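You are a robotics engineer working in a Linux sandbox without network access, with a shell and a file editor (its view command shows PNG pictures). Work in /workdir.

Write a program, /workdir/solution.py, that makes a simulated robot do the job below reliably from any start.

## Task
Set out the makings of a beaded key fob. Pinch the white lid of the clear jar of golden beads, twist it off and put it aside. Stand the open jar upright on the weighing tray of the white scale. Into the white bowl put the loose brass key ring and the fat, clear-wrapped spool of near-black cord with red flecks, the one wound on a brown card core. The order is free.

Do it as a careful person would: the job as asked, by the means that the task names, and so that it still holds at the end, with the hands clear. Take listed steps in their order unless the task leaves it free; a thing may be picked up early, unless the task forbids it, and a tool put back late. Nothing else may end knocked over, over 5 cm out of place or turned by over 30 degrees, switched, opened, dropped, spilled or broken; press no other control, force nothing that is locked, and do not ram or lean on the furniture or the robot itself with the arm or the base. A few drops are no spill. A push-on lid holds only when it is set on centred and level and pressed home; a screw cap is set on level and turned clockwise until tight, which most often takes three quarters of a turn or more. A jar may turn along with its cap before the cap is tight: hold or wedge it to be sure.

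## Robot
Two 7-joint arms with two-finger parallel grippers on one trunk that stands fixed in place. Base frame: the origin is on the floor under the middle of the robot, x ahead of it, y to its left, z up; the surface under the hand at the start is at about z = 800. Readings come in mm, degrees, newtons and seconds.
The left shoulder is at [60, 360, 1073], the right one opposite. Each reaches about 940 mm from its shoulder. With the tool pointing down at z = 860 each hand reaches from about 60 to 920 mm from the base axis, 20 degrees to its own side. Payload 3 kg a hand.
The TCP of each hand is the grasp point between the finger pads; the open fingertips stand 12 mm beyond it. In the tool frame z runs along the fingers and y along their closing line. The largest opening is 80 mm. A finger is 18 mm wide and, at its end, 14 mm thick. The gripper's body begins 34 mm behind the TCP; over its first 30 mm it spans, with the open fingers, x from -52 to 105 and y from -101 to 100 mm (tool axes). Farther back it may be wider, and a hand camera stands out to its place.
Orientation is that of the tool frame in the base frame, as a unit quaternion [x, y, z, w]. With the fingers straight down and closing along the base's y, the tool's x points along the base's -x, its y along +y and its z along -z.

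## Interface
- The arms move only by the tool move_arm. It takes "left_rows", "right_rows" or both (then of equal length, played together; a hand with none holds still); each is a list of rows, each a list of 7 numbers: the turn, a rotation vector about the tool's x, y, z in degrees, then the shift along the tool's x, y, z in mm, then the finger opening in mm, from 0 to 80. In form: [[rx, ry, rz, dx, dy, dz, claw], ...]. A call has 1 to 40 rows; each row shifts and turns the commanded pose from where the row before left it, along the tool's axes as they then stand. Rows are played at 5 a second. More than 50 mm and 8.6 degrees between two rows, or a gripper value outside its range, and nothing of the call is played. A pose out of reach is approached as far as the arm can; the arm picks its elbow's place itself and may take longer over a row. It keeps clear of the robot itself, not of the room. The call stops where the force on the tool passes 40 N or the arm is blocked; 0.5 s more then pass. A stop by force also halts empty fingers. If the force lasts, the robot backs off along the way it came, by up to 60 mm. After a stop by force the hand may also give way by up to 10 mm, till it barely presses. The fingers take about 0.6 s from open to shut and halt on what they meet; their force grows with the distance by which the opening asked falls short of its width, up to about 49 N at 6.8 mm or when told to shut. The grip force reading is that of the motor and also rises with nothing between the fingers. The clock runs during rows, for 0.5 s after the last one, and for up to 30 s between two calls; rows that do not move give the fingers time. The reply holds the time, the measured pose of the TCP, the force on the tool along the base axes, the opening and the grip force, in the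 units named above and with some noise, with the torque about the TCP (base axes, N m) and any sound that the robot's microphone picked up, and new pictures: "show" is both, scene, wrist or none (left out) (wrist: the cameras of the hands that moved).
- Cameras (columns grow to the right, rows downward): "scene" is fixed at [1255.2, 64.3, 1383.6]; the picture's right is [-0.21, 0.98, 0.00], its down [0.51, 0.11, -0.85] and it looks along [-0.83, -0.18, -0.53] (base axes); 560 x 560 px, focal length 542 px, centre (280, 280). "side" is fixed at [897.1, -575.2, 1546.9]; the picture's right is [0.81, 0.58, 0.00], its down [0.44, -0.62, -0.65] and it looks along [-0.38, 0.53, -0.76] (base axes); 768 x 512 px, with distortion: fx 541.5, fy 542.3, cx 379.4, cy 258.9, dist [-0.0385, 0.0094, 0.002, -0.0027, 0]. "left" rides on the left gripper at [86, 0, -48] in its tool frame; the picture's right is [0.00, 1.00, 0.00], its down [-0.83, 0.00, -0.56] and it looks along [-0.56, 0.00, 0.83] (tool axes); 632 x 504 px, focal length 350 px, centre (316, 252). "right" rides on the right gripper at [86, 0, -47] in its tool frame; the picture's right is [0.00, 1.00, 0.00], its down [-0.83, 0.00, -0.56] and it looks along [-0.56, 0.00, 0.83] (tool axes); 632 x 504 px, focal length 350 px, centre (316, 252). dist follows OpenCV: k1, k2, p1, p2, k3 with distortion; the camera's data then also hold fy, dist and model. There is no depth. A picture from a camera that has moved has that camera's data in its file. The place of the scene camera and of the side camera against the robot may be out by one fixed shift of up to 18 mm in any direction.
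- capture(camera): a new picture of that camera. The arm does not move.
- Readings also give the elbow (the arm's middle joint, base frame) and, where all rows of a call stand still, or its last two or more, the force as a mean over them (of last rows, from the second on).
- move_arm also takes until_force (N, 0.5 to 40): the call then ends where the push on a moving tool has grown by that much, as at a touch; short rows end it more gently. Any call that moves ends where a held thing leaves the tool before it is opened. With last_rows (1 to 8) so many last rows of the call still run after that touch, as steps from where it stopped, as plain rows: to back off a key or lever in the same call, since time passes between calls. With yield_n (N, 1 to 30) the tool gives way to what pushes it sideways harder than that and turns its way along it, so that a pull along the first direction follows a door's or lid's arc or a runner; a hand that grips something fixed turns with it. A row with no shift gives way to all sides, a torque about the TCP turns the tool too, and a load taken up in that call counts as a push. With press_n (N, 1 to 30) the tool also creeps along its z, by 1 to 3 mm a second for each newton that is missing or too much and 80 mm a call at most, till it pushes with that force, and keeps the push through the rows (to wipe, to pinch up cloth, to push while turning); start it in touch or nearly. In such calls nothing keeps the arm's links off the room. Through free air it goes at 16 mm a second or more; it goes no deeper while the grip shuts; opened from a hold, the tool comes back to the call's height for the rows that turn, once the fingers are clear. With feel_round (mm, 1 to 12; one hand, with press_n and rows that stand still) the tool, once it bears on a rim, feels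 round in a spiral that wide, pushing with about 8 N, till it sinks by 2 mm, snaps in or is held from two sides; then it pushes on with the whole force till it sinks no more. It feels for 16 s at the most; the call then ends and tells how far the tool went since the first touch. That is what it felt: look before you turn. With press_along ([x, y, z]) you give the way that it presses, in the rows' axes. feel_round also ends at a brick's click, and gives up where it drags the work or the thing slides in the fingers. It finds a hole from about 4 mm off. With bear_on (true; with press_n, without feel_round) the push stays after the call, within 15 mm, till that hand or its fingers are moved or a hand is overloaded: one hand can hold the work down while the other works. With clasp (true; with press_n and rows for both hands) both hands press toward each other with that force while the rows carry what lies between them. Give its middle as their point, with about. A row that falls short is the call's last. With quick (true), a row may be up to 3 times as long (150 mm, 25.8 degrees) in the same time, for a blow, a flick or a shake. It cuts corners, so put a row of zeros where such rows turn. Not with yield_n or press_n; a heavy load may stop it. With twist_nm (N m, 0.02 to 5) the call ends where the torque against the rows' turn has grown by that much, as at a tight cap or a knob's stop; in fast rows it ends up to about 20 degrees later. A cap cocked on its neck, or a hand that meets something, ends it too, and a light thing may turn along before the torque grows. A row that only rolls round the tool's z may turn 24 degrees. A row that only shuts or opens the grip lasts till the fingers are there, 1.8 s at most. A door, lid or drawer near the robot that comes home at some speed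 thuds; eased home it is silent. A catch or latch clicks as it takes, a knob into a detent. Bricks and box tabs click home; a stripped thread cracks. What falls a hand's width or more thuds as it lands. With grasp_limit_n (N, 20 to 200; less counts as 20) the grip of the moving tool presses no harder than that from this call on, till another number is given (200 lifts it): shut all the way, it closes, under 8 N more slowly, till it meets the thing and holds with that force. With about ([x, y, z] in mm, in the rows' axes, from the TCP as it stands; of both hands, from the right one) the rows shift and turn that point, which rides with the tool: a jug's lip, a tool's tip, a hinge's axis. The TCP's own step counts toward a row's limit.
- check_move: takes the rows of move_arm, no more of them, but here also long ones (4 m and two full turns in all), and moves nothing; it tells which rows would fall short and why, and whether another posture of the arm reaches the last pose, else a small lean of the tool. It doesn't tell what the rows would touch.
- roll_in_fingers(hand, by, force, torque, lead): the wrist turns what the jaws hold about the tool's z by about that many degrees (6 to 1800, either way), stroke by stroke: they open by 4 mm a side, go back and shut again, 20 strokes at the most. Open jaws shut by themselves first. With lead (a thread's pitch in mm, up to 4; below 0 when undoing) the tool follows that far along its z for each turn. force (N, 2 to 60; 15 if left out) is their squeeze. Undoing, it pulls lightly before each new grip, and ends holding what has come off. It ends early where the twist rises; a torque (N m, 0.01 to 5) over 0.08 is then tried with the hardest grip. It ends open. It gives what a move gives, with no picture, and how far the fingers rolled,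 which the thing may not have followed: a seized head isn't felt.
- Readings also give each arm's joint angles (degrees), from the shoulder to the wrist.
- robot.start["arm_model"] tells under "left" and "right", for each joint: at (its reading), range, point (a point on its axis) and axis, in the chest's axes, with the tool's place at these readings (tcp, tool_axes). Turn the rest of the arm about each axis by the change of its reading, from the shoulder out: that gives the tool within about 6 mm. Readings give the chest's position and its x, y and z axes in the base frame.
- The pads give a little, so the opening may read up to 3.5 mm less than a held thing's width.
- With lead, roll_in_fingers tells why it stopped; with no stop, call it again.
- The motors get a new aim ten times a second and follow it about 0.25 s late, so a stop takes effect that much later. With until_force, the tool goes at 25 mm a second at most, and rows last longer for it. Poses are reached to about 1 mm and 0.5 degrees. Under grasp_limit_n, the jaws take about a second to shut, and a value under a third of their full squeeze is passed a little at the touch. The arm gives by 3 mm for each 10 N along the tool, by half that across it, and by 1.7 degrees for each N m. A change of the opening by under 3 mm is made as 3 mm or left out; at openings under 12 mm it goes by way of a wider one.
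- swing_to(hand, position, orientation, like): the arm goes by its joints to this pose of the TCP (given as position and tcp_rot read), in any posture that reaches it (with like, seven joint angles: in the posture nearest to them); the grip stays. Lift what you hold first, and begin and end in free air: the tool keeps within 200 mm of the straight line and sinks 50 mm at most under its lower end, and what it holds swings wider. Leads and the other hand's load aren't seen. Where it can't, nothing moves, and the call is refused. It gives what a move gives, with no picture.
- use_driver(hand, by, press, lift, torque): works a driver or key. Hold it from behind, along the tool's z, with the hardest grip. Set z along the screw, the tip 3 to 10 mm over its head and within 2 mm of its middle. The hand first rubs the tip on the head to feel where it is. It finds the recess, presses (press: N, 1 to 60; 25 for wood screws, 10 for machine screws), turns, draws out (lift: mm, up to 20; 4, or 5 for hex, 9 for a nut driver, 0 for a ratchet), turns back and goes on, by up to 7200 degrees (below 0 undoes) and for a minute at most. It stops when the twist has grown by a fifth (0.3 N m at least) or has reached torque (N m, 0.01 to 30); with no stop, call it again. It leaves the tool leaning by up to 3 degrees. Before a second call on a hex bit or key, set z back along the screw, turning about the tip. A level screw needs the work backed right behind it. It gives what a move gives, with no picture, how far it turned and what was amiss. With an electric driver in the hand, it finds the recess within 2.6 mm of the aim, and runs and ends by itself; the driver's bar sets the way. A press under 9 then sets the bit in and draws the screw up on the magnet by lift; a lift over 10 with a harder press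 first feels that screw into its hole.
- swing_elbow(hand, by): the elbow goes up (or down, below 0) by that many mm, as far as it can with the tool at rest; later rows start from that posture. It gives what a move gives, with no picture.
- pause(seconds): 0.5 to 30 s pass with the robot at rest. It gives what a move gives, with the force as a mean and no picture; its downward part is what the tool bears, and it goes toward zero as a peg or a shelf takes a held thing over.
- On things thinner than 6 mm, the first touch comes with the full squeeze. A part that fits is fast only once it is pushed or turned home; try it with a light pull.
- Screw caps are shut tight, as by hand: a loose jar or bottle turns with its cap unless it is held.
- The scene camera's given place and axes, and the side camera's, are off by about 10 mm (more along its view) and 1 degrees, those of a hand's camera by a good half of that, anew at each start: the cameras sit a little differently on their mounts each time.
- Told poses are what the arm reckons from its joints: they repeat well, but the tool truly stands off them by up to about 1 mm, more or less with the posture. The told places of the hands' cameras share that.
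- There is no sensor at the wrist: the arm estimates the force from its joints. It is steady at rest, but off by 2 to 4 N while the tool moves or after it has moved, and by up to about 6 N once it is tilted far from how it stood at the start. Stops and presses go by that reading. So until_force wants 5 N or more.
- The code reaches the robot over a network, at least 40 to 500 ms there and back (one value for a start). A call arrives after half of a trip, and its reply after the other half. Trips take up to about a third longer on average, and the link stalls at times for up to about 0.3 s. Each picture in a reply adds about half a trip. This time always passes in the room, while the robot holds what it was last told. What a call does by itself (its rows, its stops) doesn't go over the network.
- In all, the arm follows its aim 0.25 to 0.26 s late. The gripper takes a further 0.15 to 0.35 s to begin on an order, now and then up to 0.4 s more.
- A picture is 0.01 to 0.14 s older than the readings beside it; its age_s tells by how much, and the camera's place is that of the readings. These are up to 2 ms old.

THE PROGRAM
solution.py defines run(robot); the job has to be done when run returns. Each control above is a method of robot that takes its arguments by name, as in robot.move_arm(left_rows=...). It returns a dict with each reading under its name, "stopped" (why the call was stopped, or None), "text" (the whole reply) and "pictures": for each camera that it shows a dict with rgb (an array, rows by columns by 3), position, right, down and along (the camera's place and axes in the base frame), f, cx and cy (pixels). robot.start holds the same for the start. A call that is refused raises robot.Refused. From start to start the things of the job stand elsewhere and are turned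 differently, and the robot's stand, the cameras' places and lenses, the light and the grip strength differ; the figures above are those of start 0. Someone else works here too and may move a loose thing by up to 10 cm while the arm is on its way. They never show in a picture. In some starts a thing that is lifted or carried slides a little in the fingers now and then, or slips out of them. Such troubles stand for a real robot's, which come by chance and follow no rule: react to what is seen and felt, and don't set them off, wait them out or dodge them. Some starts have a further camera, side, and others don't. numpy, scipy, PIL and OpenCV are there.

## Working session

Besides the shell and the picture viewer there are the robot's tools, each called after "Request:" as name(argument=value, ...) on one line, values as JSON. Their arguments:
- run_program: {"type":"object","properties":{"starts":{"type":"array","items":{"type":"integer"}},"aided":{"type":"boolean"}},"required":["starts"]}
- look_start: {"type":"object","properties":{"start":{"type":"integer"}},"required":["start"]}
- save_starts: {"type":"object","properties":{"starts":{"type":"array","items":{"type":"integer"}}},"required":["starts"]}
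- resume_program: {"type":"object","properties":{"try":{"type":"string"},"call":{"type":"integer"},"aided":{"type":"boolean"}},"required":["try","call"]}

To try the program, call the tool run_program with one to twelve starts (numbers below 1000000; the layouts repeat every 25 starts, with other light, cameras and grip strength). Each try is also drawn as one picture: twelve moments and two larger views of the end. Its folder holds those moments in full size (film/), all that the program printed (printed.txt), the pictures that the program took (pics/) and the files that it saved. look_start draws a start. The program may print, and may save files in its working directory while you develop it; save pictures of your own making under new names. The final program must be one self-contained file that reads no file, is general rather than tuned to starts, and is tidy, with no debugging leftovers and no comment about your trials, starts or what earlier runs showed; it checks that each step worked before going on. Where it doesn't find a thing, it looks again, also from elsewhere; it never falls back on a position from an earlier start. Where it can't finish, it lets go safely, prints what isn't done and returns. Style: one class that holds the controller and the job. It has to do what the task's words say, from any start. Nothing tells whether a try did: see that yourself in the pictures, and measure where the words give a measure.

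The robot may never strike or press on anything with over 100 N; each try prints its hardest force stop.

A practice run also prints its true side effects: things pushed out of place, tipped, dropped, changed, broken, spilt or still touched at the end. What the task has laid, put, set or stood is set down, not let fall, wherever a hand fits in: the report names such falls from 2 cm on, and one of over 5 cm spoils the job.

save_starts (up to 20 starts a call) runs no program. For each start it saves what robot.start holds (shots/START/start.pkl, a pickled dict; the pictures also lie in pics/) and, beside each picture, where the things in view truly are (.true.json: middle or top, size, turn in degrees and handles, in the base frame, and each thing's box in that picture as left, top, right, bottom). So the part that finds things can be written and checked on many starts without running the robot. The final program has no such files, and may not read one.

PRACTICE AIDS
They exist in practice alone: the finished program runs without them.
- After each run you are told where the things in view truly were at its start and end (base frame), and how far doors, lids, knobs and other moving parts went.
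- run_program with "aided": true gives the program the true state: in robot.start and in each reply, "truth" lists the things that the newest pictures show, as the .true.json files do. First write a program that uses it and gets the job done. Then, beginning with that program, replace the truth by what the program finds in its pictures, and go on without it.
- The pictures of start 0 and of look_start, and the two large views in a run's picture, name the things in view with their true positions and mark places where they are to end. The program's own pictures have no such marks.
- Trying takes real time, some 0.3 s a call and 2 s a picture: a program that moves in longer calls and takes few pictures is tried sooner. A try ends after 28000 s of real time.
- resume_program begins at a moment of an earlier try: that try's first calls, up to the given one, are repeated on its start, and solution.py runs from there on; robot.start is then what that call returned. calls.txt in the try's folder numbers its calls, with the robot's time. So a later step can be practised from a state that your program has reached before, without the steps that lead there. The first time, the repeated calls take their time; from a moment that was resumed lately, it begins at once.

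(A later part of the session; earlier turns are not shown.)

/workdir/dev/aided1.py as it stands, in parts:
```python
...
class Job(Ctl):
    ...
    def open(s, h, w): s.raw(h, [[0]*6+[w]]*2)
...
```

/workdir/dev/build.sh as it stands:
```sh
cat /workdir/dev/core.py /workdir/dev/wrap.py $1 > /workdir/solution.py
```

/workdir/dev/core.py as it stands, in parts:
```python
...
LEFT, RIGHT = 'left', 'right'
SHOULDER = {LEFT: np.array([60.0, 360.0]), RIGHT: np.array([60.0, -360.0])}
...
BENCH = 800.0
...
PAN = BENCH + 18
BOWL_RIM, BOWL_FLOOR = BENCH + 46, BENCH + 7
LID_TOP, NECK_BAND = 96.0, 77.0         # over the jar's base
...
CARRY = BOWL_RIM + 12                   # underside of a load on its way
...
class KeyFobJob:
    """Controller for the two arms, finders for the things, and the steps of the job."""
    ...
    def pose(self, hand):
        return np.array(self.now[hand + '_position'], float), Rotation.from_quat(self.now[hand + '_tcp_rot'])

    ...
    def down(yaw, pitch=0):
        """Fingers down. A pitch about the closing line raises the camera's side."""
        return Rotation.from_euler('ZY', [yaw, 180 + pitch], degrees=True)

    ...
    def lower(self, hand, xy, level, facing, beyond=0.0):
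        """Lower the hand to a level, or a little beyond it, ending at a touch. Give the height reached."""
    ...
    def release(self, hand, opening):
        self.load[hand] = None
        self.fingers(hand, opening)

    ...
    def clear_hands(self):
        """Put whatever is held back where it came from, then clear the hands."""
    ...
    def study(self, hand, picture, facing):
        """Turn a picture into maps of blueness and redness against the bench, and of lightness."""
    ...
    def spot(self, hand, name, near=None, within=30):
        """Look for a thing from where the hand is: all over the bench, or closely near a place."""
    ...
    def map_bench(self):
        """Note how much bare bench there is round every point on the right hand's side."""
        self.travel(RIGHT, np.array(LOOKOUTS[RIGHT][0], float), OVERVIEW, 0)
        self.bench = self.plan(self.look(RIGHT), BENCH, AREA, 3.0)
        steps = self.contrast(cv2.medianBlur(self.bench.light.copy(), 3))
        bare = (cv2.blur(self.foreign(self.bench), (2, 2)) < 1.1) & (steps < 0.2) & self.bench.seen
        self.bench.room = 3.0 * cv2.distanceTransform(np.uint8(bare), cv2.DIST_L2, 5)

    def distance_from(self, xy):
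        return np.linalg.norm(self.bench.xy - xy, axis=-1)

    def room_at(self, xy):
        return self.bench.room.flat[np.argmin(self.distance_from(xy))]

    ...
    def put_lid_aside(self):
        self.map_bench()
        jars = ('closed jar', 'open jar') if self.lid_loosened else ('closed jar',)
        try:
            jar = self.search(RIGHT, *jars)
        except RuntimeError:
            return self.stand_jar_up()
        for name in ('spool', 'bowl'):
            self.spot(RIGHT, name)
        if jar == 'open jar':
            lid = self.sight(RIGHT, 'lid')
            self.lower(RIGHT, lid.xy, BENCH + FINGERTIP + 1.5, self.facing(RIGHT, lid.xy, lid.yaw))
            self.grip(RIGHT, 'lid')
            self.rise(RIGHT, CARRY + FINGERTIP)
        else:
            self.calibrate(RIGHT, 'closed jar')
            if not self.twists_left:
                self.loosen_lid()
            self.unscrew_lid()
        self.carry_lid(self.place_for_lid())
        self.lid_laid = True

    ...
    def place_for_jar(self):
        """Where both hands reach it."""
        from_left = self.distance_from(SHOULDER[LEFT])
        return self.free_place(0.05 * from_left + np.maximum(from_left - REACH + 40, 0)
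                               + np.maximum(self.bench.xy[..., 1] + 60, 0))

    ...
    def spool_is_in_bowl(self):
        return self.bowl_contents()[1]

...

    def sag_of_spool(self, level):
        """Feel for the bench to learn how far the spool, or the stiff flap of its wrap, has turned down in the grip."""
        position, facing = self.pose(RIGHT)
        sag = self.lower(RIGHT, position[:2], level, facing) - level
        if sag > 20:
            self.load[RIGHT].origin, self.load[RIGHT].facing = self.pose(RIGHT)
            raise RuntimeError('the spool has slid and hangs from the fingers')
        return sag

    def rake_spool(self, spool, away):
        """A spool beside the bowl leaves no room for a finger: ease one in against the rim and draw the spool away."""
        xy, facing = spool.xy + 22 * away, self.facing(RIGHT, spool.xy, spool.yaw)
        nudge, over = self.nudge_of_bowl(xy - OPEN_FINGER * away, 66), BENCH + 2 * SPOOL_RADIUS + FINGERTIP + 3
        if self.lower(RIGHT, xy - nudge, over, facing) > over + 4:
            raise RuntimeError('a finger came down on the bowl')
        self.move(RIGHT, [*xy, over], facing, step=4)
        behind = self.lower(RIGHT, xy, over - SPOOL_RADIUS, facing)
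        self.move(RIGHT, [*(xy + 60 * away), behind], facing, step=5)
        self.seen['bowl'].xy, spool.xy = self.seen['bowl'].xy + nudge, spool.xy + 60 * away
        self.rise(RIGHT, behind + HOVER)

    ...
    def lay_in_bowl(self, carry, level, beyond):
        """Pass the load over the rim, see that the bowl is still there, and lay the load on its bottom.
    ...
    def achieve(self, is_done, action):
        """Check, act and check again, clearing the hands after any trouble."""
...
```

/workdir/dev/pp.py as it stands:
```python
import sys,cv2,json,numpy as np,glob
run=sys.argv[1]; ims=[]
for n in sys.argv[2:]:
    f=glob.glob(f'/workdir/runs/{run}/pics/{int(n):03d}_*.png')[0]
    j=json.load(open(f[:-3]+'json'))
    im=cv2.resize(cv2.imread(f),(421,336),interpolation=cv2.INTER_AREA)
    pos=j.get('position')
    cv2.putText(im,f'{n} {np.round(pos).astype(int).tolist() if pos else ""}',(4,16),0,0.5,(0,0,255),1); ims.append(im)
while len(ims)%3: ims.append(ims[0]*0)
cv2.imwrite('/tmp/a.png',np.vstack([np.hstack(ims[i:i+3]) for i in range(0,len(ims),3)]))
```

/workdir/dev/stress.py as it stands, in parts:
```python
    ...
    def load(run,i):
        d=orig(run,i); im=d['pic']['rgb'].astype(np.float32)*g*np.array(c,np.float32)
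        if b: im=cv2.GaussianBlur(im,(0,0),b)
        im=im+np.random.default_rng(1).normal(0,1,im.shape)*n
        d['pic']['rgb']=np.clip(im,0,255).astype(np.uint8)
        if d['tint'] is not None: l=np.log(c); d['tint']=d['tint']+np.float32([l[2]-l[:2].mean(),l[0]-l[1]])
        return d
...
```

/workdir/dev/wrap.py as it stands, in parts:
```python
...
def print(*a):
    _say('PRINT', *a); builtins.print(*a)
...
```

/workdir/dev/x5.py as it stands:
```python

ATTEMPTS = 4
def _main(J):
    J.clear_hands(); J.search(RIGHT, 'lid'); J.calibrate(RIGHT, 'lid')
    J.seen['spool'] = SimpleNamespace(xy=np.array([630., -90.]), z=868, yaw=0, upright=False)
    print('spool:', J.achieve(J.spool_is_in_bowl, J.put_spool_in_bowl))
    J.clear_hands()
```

View /workdir/runs/051_start187/film.png

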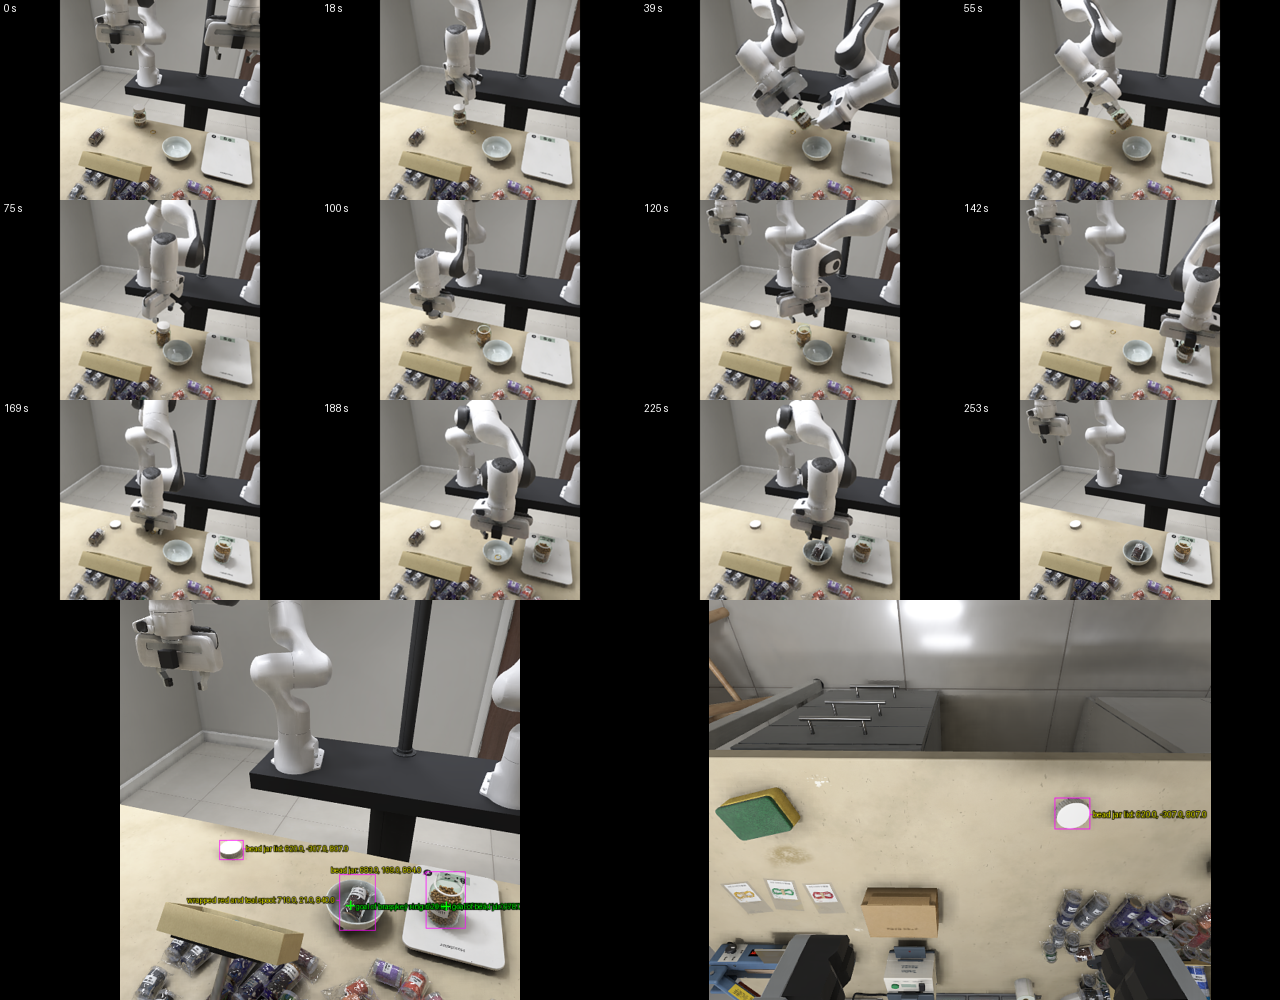

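```bash
cd /workdir; python3 dev/pp.py 051_start187 7 43 53 61 68 88
```

```text
(no output)
```

View /tmp/a.png

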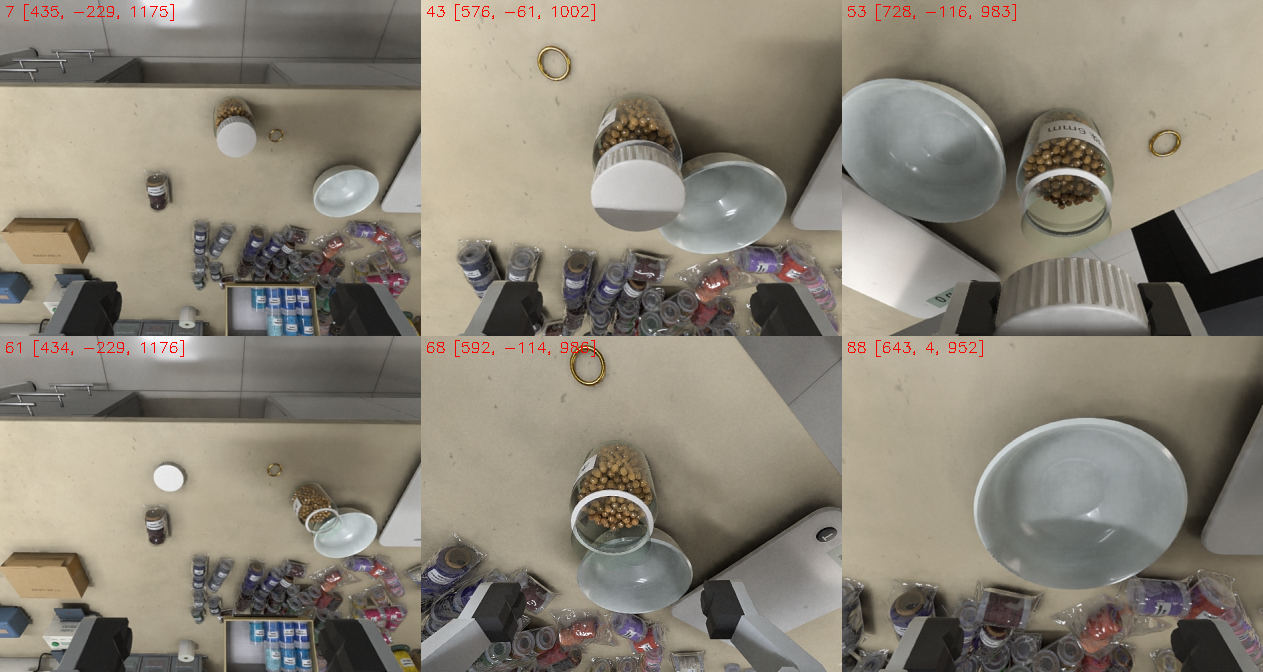

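```bash
cd /workdir; python3 - <<'E'
s=open('dev/core.py').read()
old='''        self.bench.room = 3.0 * cv2.distanceTransform(np.uint8(bare), cv2.DIST_L2, 5)
'''
new='''        self.bench.room = 3.0 * cv2.distanceTransform(np.uint8(bare), cv2.DIST_L2, 5)
        if self.spot(RIGHT, 'bowl'):    # its rim overhangs bench that looks bare
            self.bench.room = np.minimum(self.bench.room, self.distance_from(self.seen['bowl'].xy) - BOWL_RADIUS)
'''
assert old in s
s=s.replace(old,new)
old='''        for name in ('spool', 'bowl'):
            self.spot(RIGHT, name)
'''
assert old in s
s=s.replace(old,'''        self.spot(RIGHT, 'spool')
''')
s=s.replace("BOWL_RIM, BOWL_FLOOR = BENCH + 46, BENCH + 7","BOWL_RIM, BOWL_FLOOR, BOWL_RADIUS = BENCH + 46, BENCH + 7, 54.0")
open('dev/core.py','w').write(s)
E
awk 'length>120' dev/core.py
cat > dev/pl.py <<'E'
import sys,glob,json,cv2,numpy as np,pickle,os
sys.path.insert(0,'/workdir/dev')
import core, core_v51
from types import SimpleNamespace as NS
def mk(mod,f):
    j=json.load(open(f[:-3]+'json'))
    pic={k:(np.array(v) if isinstance(v,list) else v) for k,v in j.items()}; pic['rgb']=cv2.imread(f)[...,::-1].copy()
    J=mod.KeyFobJob(NS(start={'right_position':[520,-230,1130],'right_tcp_rot':[0,1,0,0]}))
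    J.travel=lambda *a:None
    J.views['right']=J.study('right',pic,J.pose('right')[1]); J.map_bench(); return J
def truth(st):
    out={}
    for d in glob.glob('/workdir/shots/*'):
        if int(os.path.basename(d))%25==st%25:
            for f in glob.glob(d+'/**/*.true.json',recursive=True):
                t=json.load(open(f)); t=t if isinstance(t,list) else t.get('things',t)
                for x in t:
                    out[x['name']]=np.array(x.get('middle',x.get('top')))[:2]
    return out
for d in sorted(glob.glob('/workdir/runs/04[35]_*')+glob.glob('/workdir/runs/051_*')):
    f=[x for x in sorted(glob.glob(d+'/pics/*_right.png')) if not x.endswith('000_right.png')][0]
    st=int(d.split('start')[1]); T=truth(st)
    line=f'{st}'
    for mod in (core_v51,core):
        J=mk(mod,f); p=J.place_for_jar()
        line+=f" | {np.round(p)} room {J.room_at(p):.0f} bowl {np.linalg.norm(p-T['bead bowl']):.0f} ring {np.linalg.norm(p-T['brass key ring']):.0f} L {np.linalg.norm(p-core.SHOULDER['left']):.0f}"
    print(line,'bowl' in J.seen and np.round(J.seen['bowl'].xy-T['bead bowl']), T['bead bowl'])
E
python3 dev/pl.py
```

```text
Traceback (most recent call last):
  File "/workdir/dev/pl.py", line 22, in <module>
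    st=int(d.split('start')[1]); T=truth(st)
                                   ~~~~~^^^^
  File "/workdir/dev/pl.py", line 18, in truth
    out[x['name']]=np.array(x.get('middle',x.get('top')))[:2]
                   ~~~~~~~~~~~~~~~~~~~~~~~~~~~~~~~~~~~~~~^^^^
IndexError: too many indices for array: array is 0-dimensional, but 1 were indexed
```

```bash
cd /workdir; ls shots | tr '\n' ' '; f=$(find shots/12 -name '*.true.json' | head -1); head -c 700 $f
```

```text
0 1 10 11 12 13 14 15 16 17 18 19 2 20 21 22 23 24 25 26 27 28 29 3 30 31 32 33 34 35 36 37 38 39 4 5 6 7 8 9 {"time_s": 0.0, "things": [{"name": "bead jar", "centre": [570.0, -204.0, 846.0], "size": [60.0, 60.0, 93.0], "yaw": 118.0, "tilt": 0, "foot_top_z": [800.0, 893.0], "box": [304, 219, 339, 261]}, {"name": "wrapped red and teal spool", "centre": [711.0, -331.0, 818.0], "size": [56.0, 37.0, 90.0], "yaw": -90.0, "tilt": 90, "foot_top_z": [800.0, 837.0], "box": [194, 214, 250, 251]}, {"name": "bead bowl", "top": [702.0, 3.0, 807.0], "size": [47.0, 47.0], "yaw": -158.0}, {"name": "brass key ring", "centre": [608.0, -126.0, 802.0], "size": [25.0, 25.0, 3.0], "yaw": 144.0, "tilt": 0, "foot_top_z": [800.0, 803.0], "box": [319, 280, 332, 291]}, {"name": "bench scale pan", "top": [678.0, 190.0, 818.0],
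```

```bash
cd /workdir; sed -i "s/x.get('middle',x.get('top'))/x.get('centre',x.get('top',[0,0]))/" dev/pl.py; python3 dev/pl.py
```

```text
155 | [ 555. -116.] room 81 bowl 192 ring 99 L 687 | [ 555. -116.] room 81 bowl 192 ring 99 L 687 False [544.  76.]
156 | [ 570. -158.] room 81 bowl 225 ring 132 L 727 | [ 570. -158.] room 81 bowl 225 ring 132 L 727 [ 7. -8.] [605.  64.]
157 | [ 618. -110.] room 80 bowl 186 ring 88 L 730 | [ 618. -110.] room 80 bowl 186 ring 88 L 730 [4. 5.] [690.  61.]
158 | [ 588. -158.] room 62 bowl 206 ring 85 L 740 | [ 588. -158.] room 62 bowl 206 ring 85 L 740 [ -7. -16.] [575.  48.]
159 | [636. -92.] room 54 bowl 129 ring 73 L 732 | [636. -92.] room 54 bowl 129 ring 73 L 732 [ -3. -13.] [675.  31.]
160 | [621. -26.] room 41 bowl 147 ring 129 L 681 | [621. -26.] room 41 bowl 147 ring 129 L 681 False [627. 121.]
161 | [660. -74.] room 80 bowl 152 ring 92 L 741 | [660. -74.] room 80 bowl 152 ring 92 L 741 [0. 4.] [702.  72.]
162 | [594. -59.] room 55 bowl 125 ring 68 L 679 | [594. -59.] room 55 bowl 125 ring 68 L 679 [ 4. -1.] [702.   3.]
163 | [ 570. -176.] room 77 bowl 175 ring 95 L 740 | [ 570. -176.] room 77 bowl 175 ring 95 L 740 [ -5. -12.] [553.  -2.]
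164 | [ 636. -104.] room 57 bowl 111 ring 66 L 740 | [ 633. -107.] room 54 bowl 114 ring 63 L 739 [-8. -5.] [656.   5.]
165 | [ 624. -119.] room 42 bowl 153 ring 53 L 740 | [ 624. -119.] room 42 bowl 153 ring 53 L 740 [1. 1.] [645.  33.]
166 | [ 636. -107.] room 50 bowl 98 ring 77 L 742 | [ 630. -110.] room 45 bowl 103 ring 83 L 739 [ 4. -7.] [682. -21.]
167 | [ 558. -161.] room 81 bowl 221 ring 100 L 721 | [ 558. -161.] room 81 bowl 221 ring 100 L 721 [-7. -4.] [567.  60.]
168 | [669. -80.] room 41 bowl 77 ring 69 L 751 | [675. -95.] room 41 bowl 93 ring 68 L 765 [8. 5.] [652.  -5.]
169 | [ 576. -191.] room 41 bowl 265 ring 152 L 755 | [ 576. -191.] room 41 bowl 265 ring 152 L 755 [-0.  4.] [648.  64.]
170 | [624. -77.] room 82 bowl 128 ring 98 L 713 | [ 564. -152.] room 80 bowl 201 ring 99 L 718 [ 2. -5.] [594.  47.]
171 | [ 591. -116.] room 56 bowl 192 ring 71 L 713 | [ 591. -116.] room 56 bowl 192 ring 71 L 713 [ 2. -7.] [626.  73.]
172 | [ 564. -158.] room 81 bowl 244 ring 96 L 723 | [ 564. -158.] room 81 bowl 244 ring 96 L 723 [ 2. -1.] [648.  71.]
173 | [ 615. -116.] room 81 bowl 208 ring 100 L 731 | [ 615. -116.] room 81 bowl 208 ring 100 L 731 [ -5. -13.] [693.  77.]
174 | [ 606. -110.] room 81 bowl 171 ring 97 L 720 | [ 606. -110.] room 81 bowl 171 ring 97 L 720 [-10.   2.] [672.  48.]
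175 | [636. -95.] room 81 bowl 119 ring 95 L 734 | [ 633. -101.] room 80 bowl 126 ring 94 L 735 [4. 8.] [692.  10.]
176 | [ 612. -113.] room 80 bowl 133 ring 102 L 727 | [ 609. -128.] room 80 bowl 147 ring 104 L 735 [ 6. -7.] [576.  15.]
177 | [ 627. -140.] room 42 bowl 160 ring 51 L 756 | [ 627. -140.] room 42 bowl 160 ring 51 L 756 [ 5. 10.] [655.  18.]
179 | [543. -62.] room 60 bowl 110 ring 73 L 641 | [543. -62.] room 60 bowl 110 ring 73 L 641 [3. 6.] [631.   4.]
178 | [666. -68.] room 74 bowl 124 ring 87 L 742 | [666. -68.] room 74 bowl 124 ring 87 L 742 [-8.  2.] [562.   0.]
180 | [ 561. -110.] room 81 bowl 187 ring 93 L 687 | [ 561. -110.] room 81 bowl 187 ring 93 L 687 False [544.  76.]
181 | [ 564. -152.] room 80 bowl 220 ring 130 L 718 | [ 564. -152.] room 80 bowl 220 ring 130 L 718 [-7. -6.] [605.  64.]
182 | [ 609. -128.] room 80 bowl 206 ring 108 L 735 | [ 609. -128.] room 80 bowl 206 ring 108 L 735 [ -8. -17.] [690.  61.]
183 | [ 594. -152.] room 67 bowl 201 ring 81 L 740 | [ 594. -152.] room 67 bowl 201 ring 81 L 740 [-7. -2.] [575.  48.]
184 | [645. -92.] room 56 bowl 127 ring 64 L 739 | [645. -92.] room 56 bowl 127 ring 64 L 739 [ 7. -1.] [675.  31.]
185 | [618. -32.] room 41 bowl 153 ring 134 L 682 | [618. -32.] room 41 bowl 153 ring 134 L 682 False [627. 121.]
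186 | [666. -65.] room 74 bowl 142 ring 83 L 740 | [666. -65.] room 74 bowl 142 ring 83 L 740 [  7. -10.] [702.  72.]
187 | [660. -62.] room 51 bowl 77 ring 82 L 734 | [588. -59.] room 48 bowl 130 ring 70 L 674 [16. 15.] [702.   3.]
188 | [ 570. -176.] room 79 bowl 175 ring 95 L 740 | [ 570. -176.] room 79 bowl 175 ring 95 L 740 [-1. -6.] [553.  -2.]
189 | [642. -95.] room 54 bowl 101 ring 73 L 739 | [ 639. -104.] room 51 bowl 110 ring 69 L 742 [-2. -5.] [656.   5.]
190 | [669. -65.] room 46 bowl 101 ring 51 L 743 | [ 615. -131.] room 42 bowl 167 ring 65 L 741 [-11. -13.] [645.  33.]
```

```bash
cd /workdir; sed 's/\[630., -90.\]/[750., -330.]/' dev/x5.py > dev/x7.py; sh dev/build.sh /workdir/dev/x7.py
```

```text
(no output)
```

Request:
resume_program(try="051_start190", call=95)

```text
start 190: the program ran to its end; ended at 245 s after 44 calls; force stops 0; side effects: brass key ring was let fall 3 cm into its place; picture: runs/053_start190/film.png
truly, at the start (base frame, mm): bead jar middle [636.0, -260.0, 846.0], turned -88.0 degrees; wrapped red and teal spool middle [761.0, -281.0, 818.0], turned -90.0 degrees; bead bowl top [645.0, 33.0, 807.0], turned 18.0 degrees; brass key ring middle [618.0, -66.0, 802.0], turned -32.0 degrees; bench scale pan top [728.0, 240.0, 818.0], turned -90.0 degrees; bench scale tare button middle [624.0, 185.0, 819.0], slid to -0.0 (shut 0.0, open 2.0); bench scale middle [710.0, 240.0, 809.0], turned -90.0 degrees; bead bowl middle [645.0, 33.0, 823.0], turned 18.0 degrees; bead jar lid middle [636.0, -260.0, 889.0], turned -88.0 degrees; wrapped lilac spool middle [877.0, 142.0, 814.0], turned 174.0 degrees; wrapped coral spool middle [888.0, 186.0, 814.0], turned 72.0 degrees; iceland blue cord spool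 middle [953.0, -2.0, 922.0], turned -90.0 degrees; wrapped ivory spool middle [904.0, 294.0, 814.0], turned 46.0 degrees; sea blue cord spool middle [982.0, -3.0, 956.0], turned -90.0 degrees; prussian blue cord spool middle [953.0, -32.0, 922.0], turned -90.0 degrees; blossom twin pack middle [935.0, 239.0, 814.0], turned -52.0 degrees
truly, at the end (base frame, mm): bead jar middle [733.0, 240.0, 864.0], turned -171.0 degrees; wrapped red and teal spool middle [635.0, 39.0, 844.0], turned 36.0 degrees; bead bowl top [643.0, 35.0, 807.0], turned 21.0 degrees; brass key ring middle [640.0, 36.0, 809.0], turned -105.0 degrees; bench scale pan top [728.0, 240.0, 818.0], turned -90.0 degrees; bead jar lid middle [666.0, -390.0, 807.0], turned 22.0 degrees
truly, parts that move: bench scale tare button slides from 0 (shut) to 2 (open) mm: -0 at the start, -0 to -0 on the way, -0 at the end; mailing box lid turns from 0 (shut) to 115 (open) degrees: -0 at the start, -0 to -0 on the way, -0 at the end
spool: True
```

```bash
cd /workdir; d=$(ls -d runs/053*); cat $d/log.txt | sed -n 22,70p | sed 's/ J \[.*//' | cut -c1-150
```

```text
#15 196.3 r sight.travel.move 9 [644.4, 26.8, 907.4] [0, 0, 0] F [-0.7, 0.6, 0.1] o 80.0 0.1 
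#16 197.1 r sight.travel.move 1 [646.0, 25.0, 906.3] [0, 0, 0] F [-0.2, 0.3, -0.1] o 80.0 0.0 
#17 look r
      spot ['right', 'bowl'] -> {'xy': [644.65, 32.66], 'z': 846.0, 'yaw': 0.0} 
      bowl_contents [] -> (True, False) 
#18 199.7 r search.travel.move 9 [649.7, -231.0, 1128.9] [0, 0, 0] F [0.4, 1.5, 0.2] o 80.0 0.0 
#19 look r
      spot ['right', 'spool'] -> {'xy': [748.0, -322.0], 'z': 868.0, 'yaw': 0.0, 'upright': False, 'merit': 2.07} 
#20 202.0 r sight.travel.move 6 [748.3, -321.8, 927.3] [0, 0, 0] F [0.9, 0.6, -0.9] o 80.0 0.1 
#21 look r
      spot ['right', 'spool'] -> {'xy': [750.0, -323.0], 'z': 868.0, 'yaw': 0.0, 'upright': False, 'merit': 2.06} 
#22 207.4 r achieve.put_spool_in_bowl.lower 23 [750.0, -322.5, 819.8] [0, 0, 0] F [0.4, 0.3, 0.8] o 80.0 0.0 
#23 209.4 r put_spool_in_bowl.grip.fingers 2 [749.9, -322.6, 819.6] [0, 0, 0] F [0.5, 0.3, 0.9] o 35.5 41.0 
#24 210.6 r bring_to_bowl.rise.move 3 [749.9, -322.6, 877.7] [0, 0, 0] F [0.9, 0.2, -1.2] o 35.5 40.3 
#25 213.4 r bring_to_bowl.travel.move 11 [679.0, -83.3, 877.9] [0, 0, 0] F [0.0, -0.2, 0.3] o 35.5 40.6 
#26 216.5 r put_spool_in_bowl.sag_of_spool.lower 13 [678.7, -82.5, 822.9] [0, 0, 0] F [1.2, 0.3, 1.4] o 35.5 41.0 
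#27 217.7 r lay_in_bowl.rise.move 3 [678.9, -83.3, 877.5] [0, 0, 0] F [0.8, 1.4, -1.9] o 35.5 41.1 
#28 220.1 r put_spool_in_bowl.lay_in_bowl.move 9 [644.4, 33.4, 878.6] [0, 0, 0] F [1.0, 0.0, -0.1] o 35.5 41.3 
#29 look r
      spot ['right', 'bowl'] -> {'xy': [642.58, 33.63], 'z': 846.0, 'yaw': 0.0} 
#30 222.3 r put_spool_in_bowl.lay_in_bowl.lower 24 [644.2, 32.4, 854.2] [0, 0, 0] F [2.6, 2.0, 1.3] o 35.5 40.6 stopped in row 7 (right hand): the for
#31 223.3 r put_spool_in_bowl.lay_in_bowl.lower 19 [644.6, 33.0, 854.1] [0, 0, 0] F [0.4, 0.0, 0.9] o 35.5 40.6 stopped in row 2 (right hand): the for
#32 224.1 r put_spool_in_bowl.lay_in_bowl.move 1 [644.0, 31.5, 876.7] [0, 0, 0] F [1.0, 0.1, -1.3] o 35.5 41.4 
#33 226.9 r put_spool_in_bowl.lay_in_bowl.move 11 [644.8, 32.9, 878.2] [0, 0, -60] F [1.7, 0.9, 0.2] o 35.5 40.8 
#34 228.7 r lay_in_bowl.lower.move 6 [644.5, 33.8, 879.4] [0, 30, -60] F [1.8, -1.4, 0.5] o 35.5 41.6 
#35 231.4 r put_spool_in_bowl.lay_in_bowl.lower 24 [645.0, 32.1, 842.3] [0, 30, -60] F [3.1, 0.1, 2.6] o 35.5 40.6 stopped in row 11 (right hand): the
#36 233.3 r put_spool_in_bowl.lay_in_bowl.lower 16 [645.4, 32.4, 841.9] [0, 30, -60] F [1.5, -0.8, 1.2] o 35.5 40.6 stopped in row 6 (right hand): the
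#37 234.4 r lay_in_bowl.release.fingers 2 [644.2, 32.4, 841.7] [0, 30, -60] F [1.4, -0.3, 1.2] o 44.5 0.0 
#38 235.4 r lay_in_bowl.rise.move 2 [644.4, 32.1, 906.5] [0, 30, -60] F [1.9, -1.0, -0.2] o 44.5 0.1 
#39 237.8 r sight.travel.move 9 [643.7, 33.9, 905.8] [0, 0, 0] F [0.7, 0.9, 0.2] o 79.6 0.1 
#40 look r
      spot ['right', 'bowl'] -> {'xy': [642.45, 35.57], 'z': 846.0, 'yaw': 0.0} 
      bowl_contents [] -> (True, True) 
PRINT spool: True
#41 239.0 l clear_hands.release.fingers 2 [440.6, 460.3, 1132.0] [0, 0, 0] F [0.4, 1.3, 1.0] o 79.6 0.1 
#42 240.0 r clear_hands.release.fingers 2 [643.2, 34.3, 905.7] [0, 0, 0] F [0.8, 0.5, -0.6] o 79.6 0.1 
#43 241.0 r clear_hands.rise.move 2 [642.4, 34.3, 959.9] [0, 0, 0] F [1.1, -0.1, 0.3] o 79.6 0.0 
#44 244.9 r park.travel.move 13 [440.9, -479.6, 1129.0] [0, 0, 0] F [0.9, -0.6, 0.2] o 79.6 0.0 
```

```bash
cd /workdir; cat > dev/x6.py <<'E'

def _main(J):
    J.claw[RIGHT] = 0.0
    p, f = J.pose(RIGHT)
    J.load[RIGHT] = SimpleNamespace(name='spool', origin=p, facing=f)
    J.seen['bowl'] = SimpleNamespace(xy=np.array([644.6, 32.7]), z=BOWL_RIM, yaw=0.0)
    J.seen['spool'] = SimpleNamespace(xy=p[:2])
    J.offset[RIGHT] = np.array(OFF)
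    import json
    J.tint[RIGHT] = np.array(TINT)
    reached = 819.6
    J.lay_in_bowl(CARRY + reached - BENCH + J.sag_of_spool(reached + 3), BOWL_RIM - 9 + reached - 820, 12)
    print(J.spool_is_in_bowl())
    J.clear_hands()
E
python3 - <<'E'
import pickle
d=pickle.load(open('/workdir/runs/053_start190/view_040.pkl','rb'))
open('/workdir/dev/x6.py','a').write(f"OFF={d['offset'].tolist()}\nTINT={d['tint'].tolist()}\n")
E
sh dev/build.sh /workdir/dev/x6.py
```

```text
(no output)
```

Request:
resume_program(try="051_start190", call=106)

```text
start 190: the program crashed; ended at 204 s after 1 calls; force stops 0; side effects: brass key ring was let fall 3 cm into its place; picture: runs/054_start190/film.png
truly, at the start (base frame, mm): bead jar middle [636.0, -260.0, 846.0], turned -88.0 degrees; wrapped red and teal spool middle [761.0, -281.0, 818.0], turned -90.0 degrees; bead bowl top [645.0, 33.0, 807.0], turned 18.0 degrees; brass key ring middle [618.0, -66.0, 802.0], turned -32.0 degrees; bench scale pan top [728.0, 240.0, 818.0], turned -90.0 degrees; bench scale tare button middle [624.0, 185.0, 819.0], slid to -0.0 (shut 0.0, open 2.0); bench scale middle [710.0, 240.0, 809.0], turned -90.0 degrees; bead bowl middle [645.0, 33.0, 823.0], turned 18.0 degrees; bead jar lid middle [636.0, -260.0, 889.0], turned -88.0 degrees; wrapped lilac spool middle [877.0, 142.0, 814.0], turned 174.0 degrees; wrapped coral spool middle [888.0, 186.0, 814.0], turned 72.0 degrees; iceland blue cord spool middle [953.0, -2.0, 922.0], turned -90.0 degrees; wrapped ivory spool middle [904.0, 294.0, 814.0], turned 46.0 degrees; sea blue cord spool middle [982.0, -3.0, 956.0], turned -90.0 degrees; prussian blue cord spool middle [953.0, -32.0, 922.0], turned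 -90.0 degrees; blossom twin pack middle [935.0, 239.0, 814.0], turned -52.0 degrees
truly, at the end (base frame, mm): bead jar middle [733.0, 240.0, 864.0], turned -171.0 degrees; wrapped red and teal spool middle [655.0, -43.0, 811.0], turned -87.0 degrees; bead bowl top [645.0, 33.0, 807.0], turned 18.0 degrees; brass key ring middle [642.0, 35.0, 809.0], turned -108.0 degrees; bench scale pan top [728.0, 240.0, 818.0], turned -90.0 degrees; bead bowl middle [645.0, 33.0, 823.0], turned 18.0 degrees; wrapped dusky rose spool middle [899.0, 8.0, 815.0], turned -17.0 degrees; wrapped purple cone middle [938.0, -84.0, 815.0], turned -100.0 degrees; slate twin pack middle [920.0, -163.0, 814.0], turned -110.0 degrees; navy twin pack middle [912.0, -210.0, 814.0], turned -93.0 degrees; purple twin pack middle [952.0, -48.0, 814.0], turned -110.0 degrees; wrapped plum spool middle [946.0, -4.0, 815.0], turned -111.0 degrees; bench scale tare button middle [624.0, 185.0, 819.0], slid to -0.0 (shut 0.0, open 2.0); jade blue cord spool middle [953.0, -91.0, 922.0], turned -90.0 degrees; whale-fall blue cord spool middle [953.0, -61.0, 922.0], turned -90.0 degrees; prussian blue cord spool middle [953.0, -32.0, 922.0], turned -90.0 degrees
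truly, parts that move: bench scale tare button slides from 0 (shut) to 2 (open) mm: -0 at the start, -0 to -0 on the way, -0 at the end
Traceback (most recent call last):
  File "solution.py", line 919, in run
    globals().get('_main', KeyFobJob.run)(job)
    ~~~~~~~~~~~~~~~~~~~~~~~~~~~~~~~~~~~~~^^^^^
  File "solution.py", line 931, in _main
    J.lay_in_bowl(CARRY + reached - BENCH + J.sag_of_spool(reached + 3), BOWL_RIM - 9 + reached - 820, 12)
                                            ~~~~~~~~~~~~~~^^^^^^^^^^^^^
  File "solution.py", line 776, in sag_of_spool
    sag = self.lower(RIGHT, position[:2], level, facing) - level
          ~~~~~~~~~~^^^^^^^^^^^^^^^^^^^^^^^^^^^^^^^^^^^^
  File "solution.py", line 151, in lower
    touched = self.play(hand, self.rows_through(hand, stops), until_force=6)
  File "solution.py", line 92, in play
    raise RuntimeError(f'the {load.name} slipped out of the fingers')
RuntimeError: the spool slipped out of the fingers
```

```bash
cd /workdir; d=$(ls -d runs/054*); cat $d/log.txt | sed 's/ J \[.*//' | cut -c1-150
```

```text
#1 203.6 r _main.sag_of_spool.lower 13 [680.0, -91.1, 822.1] [0, 0, 0] F [0.5, 1.4, 0.4] o 0.0 30.7 
```

Request:
resume_program(try="051_start190", call=106)

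```text
start 190: the program crashed; ended at 210 s after 6 calls; force stops 0; side effects: brass key ring was let fall 3 cm into its place; picture: runs/055_start190/film.png
truly, at the start (base frame, mm): bead jar middle [636.0, -260.0, 846.0], turned -88.0 degrees; wrapped red and teal spool middle [761.0, -281.0, 818.0], turned -90.0 degrees; bead bowl top [645.0, 33.0, 807.0], turned 18.0 degrees; brass key ring middle [618.0, -66.0, 802.0], turned -32.0 degrees; bench scale pan top [728.0, 240.0, 818.0], turned -90.0 degrees; bench scale tare button middle [624.0, 185.0, 819.0], slid to -0.0 (shut 0.0, open 2.0); bench scale middle [710.0, 240.0, 809.0], turned -90.0 degrees; bead bowl middle [645.0, 33.0, 823.0], turned 18.0 degrees; bead jar lid middle [636.0, -260.0, 889.0], turned -88.0 degrees; wrapped lilac spool middle [877.0, 142.0, 814.0], turned 174.0 degrees; wrapped coral spool middle [888.0, 186.0, 814.0], turned 72.0 degrees; iceland blue cord spool middle [953.0, -2.0, 922.0], turned -90.0 degrees; wrapped ivory spool middle [904.0, 294.0, 814.0], turned 46.0 degrees; sea blue cord spool middle [982.0, -3.0, 956.0], turned -90.0 degrees; prussian blue cord spool middle [953.0, -32.0, 922.0], turned -90.0 degrees; blossom twin pack middle [935.0, 239.0, 814.0], turned -52.0 degrees
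truly, at the end (base frame, mm): bead jar middle [733.0, 240.0, 864.0], turned -171.0 degrees; wrapped red and teal spool middle [640.0, 34.0, 844.0], turned 30.0 degrees; bead bowl top [644.0, 32.0, 807.0], turned 16.0 degrees; brass key ring middle [641.0, 33.0, 809.0], turned -109.0 degrees; bench scale pan top [728.0, 240.0, 818.0], turned -90.0 degrees; bead bowl middle [644.0, 32.0, 823.0], turned 16.0 degrees; bench scale tare button middle [624.0, 185.0, 819.0], slid to -0.0 (shut 0.0, open 2.0); bench scale middle [710.0, 240.0, 809.0], turned -90.0 degrees; wrapped dusky rose spool middle [899.0, 8.0, 815.0], turned -17.0 degrees; wrapped lilac spool middle [877.0, 142.0, 814.0], turned 174.0 degrees; wrapped coral spool middle [888.0, 186.0, 814.0], turned 72.0 degrees; clear pack of orange cord middle [937.0, 114.0, 815.0], turned -90.0 degrees; wrapped plum spool middle [946.0, -4.0, 815.0], turned -111.0 degrees; wrapped purple cone middle [938.0, -84.0, 815.0], turned -100.0 degrees; iceland blue cord spool middle [953.0, -2.0, 922.0], turned -90.0 degrees; prussian blue cord spool middle [953.0, -32.0, 922.0], turned -90.0 degrees
truly, parts that move: bench scale tare button slides from 0 (shut) to 2 (open) mm: -0 at the start, -0 to -0 on the way, -0 at the end
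Traceback (most recent call last):
  File "solution.py", line 919, in run
    globals().get('_main', KeyFobJob.run)(job)
    ~~~~~~~~~~~~~~~~~~~~~~~~~~~~~~~~~~~~~^^^^^
  File "solution.py", line 931, in _main
    J.lay_in_bowl(CARRY + reached - BENCH + J.sag_of_spool(reached + 3), BOWL_RIM - 9 + reached - 820, 12)
    ~~~~~~~~~~~~~^^^^^^^^^^^^^^^^^^^^^^^^^^^^^^^^^^^^^^^^^^^^^^^^^^^^^^^^^^^^^^^^^^^^^^^^^^^^^^^^^^^^^^^^^
  File "solution.py", line 835, in lay_in_bowl
    if self.lower(RIGHT, bowl.xy, level, self.facing(RIGHT, bowl.xy, yaw, dip), beyond) < level + slack:
       ~~~~~~~~~~^^^^^^^^^^^^^^^^^^^^^^^^^^^^^^^^^^^^^^^^^^^^^^^^^^^^^^^^^^^^^^^^^^^^^^
  File "solution.py", line 151, in lower
    touched = self.play(hand, self.rows_through(hand, stops), until_force=6)
  File "solution.py", line 92, in play
    raise RuntimeError(f'the {load.name} slipped out of the fingers')
RuntimeError: the spool slipped out of the fingers
```

```bash
cd /workdir; d=$(ls -d runs/055*); cat $d/log.txt | sed 's/ J \[.*//' | cut -c1-150
```

```text
#1 203.5 r _main.sag_of_spool.lower 13 [677.9, -82.2, 837.0] [0, 0, 0] F [1.0, 1.1, -0.4] o 32.7 40.9 stopped in row 11 (right hand): the force on the
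#2 204.6 r _main.sag_of_spool.lower 5 [678.1, -82.1, 837.1] [0, 0, 0] F [0.5, 0.9, -0.6] o 32.7 40.3 stopped in row 3 (right hand): the force on the t
#3 205.8 r lay_in_bowl.rise.move 3 [677.9, -81.7, 891.7] [0, 0, 0] F [1.7, 1.3, -0.1] o 32.7 41.4 
#4 208.0 r _main.lay_in_bowl.move 8 [645.1, 33.3, 892.6] [0, 0, 0] F [1.3, 0.0, -0.4] o 32.7 41.3 
#5 look r
      spot ['right', 'bowl'] -> {'xy': [642.66, 33.86], 'z': 846.0, 'yaw': 0.0} 
#6 209.8 r _main.lay_in_bowl.lower 27 [644.1, 33.0, 865.6] [0, 0, 0] F [1.1, 0.4, 0.8] o 0.0 30.8 stopped in row 6 (right hand): the held thing left t
```

```bash
cd /workdir; python3 - <<'E'
s=open('dev/core.py').read()
a=s.index("    def sag_of_spool(self, level):"); b=s.index("    def rake_spool(self, spool, away):")
s=s[:a]+'''    def sag_of_spool(self, level):
        """Feel for the bench to learn how far the spool has slid down. One that is barely held is left there."""
        position, facing = self.pose(RIGHT)
        sag = self.lower(RIGHT, position[:2], level, facing) - level
        if sag > 8 + 2 * self.troubles:
            self.release(RIGHT, 60)
            self.seen['spool'].xy = position[:2]
            raise RuntimeError('the spool has slid down in the fingers')
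        return sag

'''+s[b:]
open('dev/core.py','w').write(s)
x=open('dev/x6.py').read()
x=x.replace('''    J.lay_in_bowl(CARRY + reached - BENCH + J.sag_of_spool(reached + 3), BOWL_RIM - 9 + reached - 820, 12)
    print(J.spool_is_in_bowl())
''','''    try:
        J.lay_in_bowl(CARRY + reached - BENCH + J.sag_of_spool(reached + 3), BOWL_RIM - 9 + reached - 820, 12)
    except RuntimeError as e:
        print(e); J.clear_hands()
    print('spool:', J.achieve(J.spool_is_in_bowl, J.put_spool_in_bowl))
''')
open('dev/x6.py','w').write(x)
E
awk 'length>120' dev/core.py; sh dev/build.sh /workdir/dev/x6.py
```

```text
(no output)
```

Request:
resume_program(try="051_start190", call=106)

```text
start 190: the program ran to its end; ended at 261 s after 38 calls; force stops 0; side effects: brass key ring was let fall 3 cm into its place; picture: runs/056_start190/film.png
truly, at the start (base frame, mm): bead jar middle [636.0, -260.0, 846.0], turned -88.0 degrees; wrapped red and teal spool middle [761.0, -281.0, 818.0], turned -90.0 degrees; bead bowl top [645.0, 33.0, 807.0], turned 18.0 degrees; brass key ring middle [618.0, -66.0, 802.0], turned -32.0 degrees; bench scale pan top [728.0, 240.0, 818.0], turned -90.0 degrees; bench scale tare button middle [624.0, 185.0, 819.0], slid to -0.0 (shut 0.0, open 2.0); bench scale middle [710.0, 240.0, 809.0], turned -90.0 degrees; bead bowl middle [645.0, 33.0, 823.0], turned 18.0 degrees; bead jar lid middle [636.0, -260.0, 889.0], turned -88.0 degrees; wrapped lilac spool middle [877.0, 142.0, 814.0], turned 174.0 degrees; wrapped coral spool middle [888.0, 186.0, 814.0], turned 72.0 degrees; iceland blue cord spool middle [953.0, -2.0, 922.0], turned -90.0 degrees; wrapped ivory spool middle [904.0, 294.0, 814.0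], turned 46.0 degrees; sea blue cord spool middle [982.0, -3.0, 956.0], turned -90.0 degrees; prussian blue cord spool middle [953.0, -32.0, 922.0], turned -90.0 degrees; blossom twin pack middle [935.0, 239.0, 814.0], turned -52.0 degrees
truly, at the end (base frame, mm): bead jar middle [733.0, 240.0, 864.0], turned -171.0 degrees; wrapped red and teal spool middle [638.0, 54.0, 833.0], turned -150.0 degrees; bead bowl top [644.0, 39.0, 807.0], turned 14.0 degrees; brass key ring middle [641.0, 40.0, 809.0], turned -112.0 degrees; bench scale pan top [728.0, 240.0, 818.0], turned -90.0 degrees; bead jar lid middle [666.0, -390.0, 807.0], turned 22.0 degrees
truly, parts that move: bench scale tare button slides from 0 (shut) to 2 (open) mm: -0 at the start, -0 to -0 on the way, -0 at the end
the spool slipped out of the fingers
spool: True
```

```bash
cd /workdir; d=$(ls -d runs/056*); cat $d/log.txt | sed 's/ J \[.*//' | cut -c1-140
```

```text
#1 202.3 r _main.sag_of_spool.lower 13 [726.6, -244.5, 822.6] [0, 0, 4] F [0.7, 0.3, 0.5] o 0.0 31.0 
PRINT the spool slipped out of the fingers
#2 203.3 l clear_hands.release.fingers 2 [440.6, 460.3, 1131.9] [0, 0, 0] F [-0.1, 1.1, -0.3] o 79.6 0.0 
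#3 204.5 r clear_hands.release.fingers 2 [726.6, -244.3, 822.7] [0, 0, 4] F [0.7, 0.2, 0.3] o 19.9 0.1 
#4 205.9 r clear_hands.rise.move 4 [725.8, -244.7, 959.7] [0, 0, 4] F [2.1, 0.5, 0.1] o 19.9 0.1 
#5 208.4 r park.travel.move 10 [440.0, -478.3, 1130.7] [0, 0, 0] F [1.1, -0.2, -0.3] o 80.0 0.1 
#6 212.1 r sight.travel.move 15 [647.6, 30.4, 904.7] [0, 0, 0] F [1.9, 1.2, 0.6] o 80.0 0.1 
#7 212.9 r sight.travel.move 1 [645.3, 31.8, 905.4] [0, 0, 0] F [1.3, 0.0, 0.3] o 80.0 0.2 
#8 look r
      spot ['right', 'bowl'] -> {'xy': [643.88, 33.54], 'z': 846.0, 'yaw': 0.0} 
      bowl_contents [] -> (True, False) 
#9 215.6 r search.travel.move 9 [649.5, -229.3, 1130.4] [0, 0, 0] F [-0.2, 1.5, -0.5] o 80.0 0.0 
#10 look r
      spot ['right', 'spool'] -> {'xy': [706.12, -201.39], 'z': 868.0, 'yaw': 10.0, 'upright': False, 'merit': 2.11} 
#11 217.7 r sight.travel.move 5 [707.0, -202.3, 927.9] [0, 0, 10] F [0.4, 1.0, -0.2] o 80.0 0.0 
#12 look r
      spot ['right', 'spool'] -> {'xy': [707.15, -198.09], 'z': 868.0, 'yaw': 5.0, 'upright': False, 'merit': 2.1} 
#13 218.7 r put_spool_in_bowl.lower.move 1 [706.5, -198.5, 928.2] [0, 0, 5] F [1.0, 0.9, -0.9] o 80.0 0.1 
#14 224.1 r achieve.put_spool_in_bowl.lower 24 [706.7, -197.7, 818.4] [0, 0, 5] F [-1.0, 0.9, 1.0] o 80.0 0.1 
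#15 226.2 r put_spool_in_bowl.grip.fingers 2 [709.1, -197.8, 826.6] [1, 0, 5] F [1.2, -0.3, 12.4] o 36.1 40.2 
#16 227.2 r bring_to_bowl.rise.move 2 [707.2, -197.6, 868.6] [0, 0, 5] F [1.9, 0.8, -0.6] o 36.1 39.5 
#17 227.9 r bring_to_bowl.rise.move 1 [709.4, -197.0, 876.3] [0, 0, 5] F [0.6, 0.9, -0.4] o 36.1 39.6 
#18 229.5 r bring_to_bowl.travel.move 5 [676.8, -82.6, 877.4] [1, 0, 0] F [1.2, -0.1, -1.1] o 36.1 39.7 
#19 232.8 r put_spool_in_bowl.sag_of_spool.lower 13 [677.3, -81.7, 827.1] [1, 0, 0] F [0.6, 0.6, 0.0] o 36.1 39.3 stopped in row 13 (right h
#20 234.1 r put_spool_in_bowl.sag_of_spool.lower 3 [676.7, -82.3, 827.4] [0, 0, 0] F [1.0, 0.3, 0.6] o 36.1 39.3 stopped in row 3 (right han
#21 235.2 r lay_in_bowl.rise.move 3 [676.6, -82.0, 882.2] [0, 0, 0] F [0.9, 0.4, -0.3] o 36.0 39.0 
#22 237.6 r put_spool_in_bowl.lay_in_bowl.move 9 [643.8, 33.9, 882.6] [0, 0, 0] F [1.9, -0.6, -0.9] o 36.0 39.1 
#23 look r
      spot ['right', 'bowl'] -> {'xy': [642.78, 33.69], 'z': 846.0, 'yaw': 0.0} 
#24 240.0 r put_spool_in_bowl.lay_in_bowl.lower 25 [643.5, 33.7, 853.9] [0, 0, 0] F [1.2, 1.1, 1.4] o 36.0 38.6 stopped in row 8 (right hand
#25 241.1 r put_spool_in_bowl.lay_in_bowl.lower 20 [643.7, 33.6, 853.4] [1, 0, 0] F [0.6, 0.8, 1.4] o 36.0 39.0 stopped in row 3 (right hand
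#26 242.1 r put_spool_in_bowl.lay_in_bowl.move 2 [643.4, 33.3, 882.0] [0, 0, 0] F [0.4, 1.0, -0.5] o 35.9 39.1 
#27 244.6 r put_spool_in_bowl.lay_in_bowl.move 10 [644.3, 33.0, 882.2] [0, 0, -60] F [1.5, -0.3, 0.3] o 35.9 38.4 
#28 246.2 r lay_in_bowl.lower.move 5 [643.5, 33.9, 882.8] [0, 30, -60] F [1.2, -0.1, 0.1] o 35.9 38.7 
#29 248.7 r put_spool_in_bowl.lay_in_bowl.lower 25 [644.2, 33.9, 844.6] [0, 30, -60] F [1.3, -2.0, 2.1] o 35.9 38.5 stopped in row 10 (right
#30 250.4 r put_spool_in_bowl.lay_in_bowl.lower 18 [644.3, 32.8, 843.8] [0, 30, -60] F [0.2, -1.6, 1.2] o 35.9 38.9 stopped in row 5 (right 
#31 251.7 r lay_in_bowl.release.fingers 2 [643.3, 33.3, 843.8] [0, 30, -60] F [0.3, -0.7, 1.6] o 44.9 0.0 
#32 252.7 r lay_in_bowl.rise.move 2 [643.4, 32.3, 905.1] [0, 30, -61] F [2.6, -1.2, 0.8] o 44.9 0.1 
#33 255.1 r sight.travel.move 9 [643.5, 34.1, 907.3] [0, 0, 1] F [0.6, 0.9, -1.6] o 80.0 0.1 
#34 look r
      spot ['right', 'bowl'] -> {'xy': [642.93, 38.88], 'z': 846.0, 'yaw': 0.0} 
      bowl_contents [] -> (False, True) 
PRINT spool: True
#35 256.3 l clear_hands.release.fingers 2 [440.6, 460.4, 1132.0] [0, 0, 0] F [1.1, 0.7, -0.6] o 79.6 0.1 
#36 257.3 r clear_hands.release.fingers 2 [643.1, 34.3, 907.1] [0, 0, 0] F [0.3, 0.8, -1.5] o 80.0 0.1 
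#37 258.3 r clear_hands.rise.move 2 [642.9, 34.3, 959.4] [0, 0, 0] F [1.5, 0.2, -0.5] o 80.0 0.0 
#38 261.4 r park.travel.move 13 [439.0, -479.6, 1129.1] [0, 0, 0] F [1.1, 1.1, 0.5] o 80.0 0.0 
```

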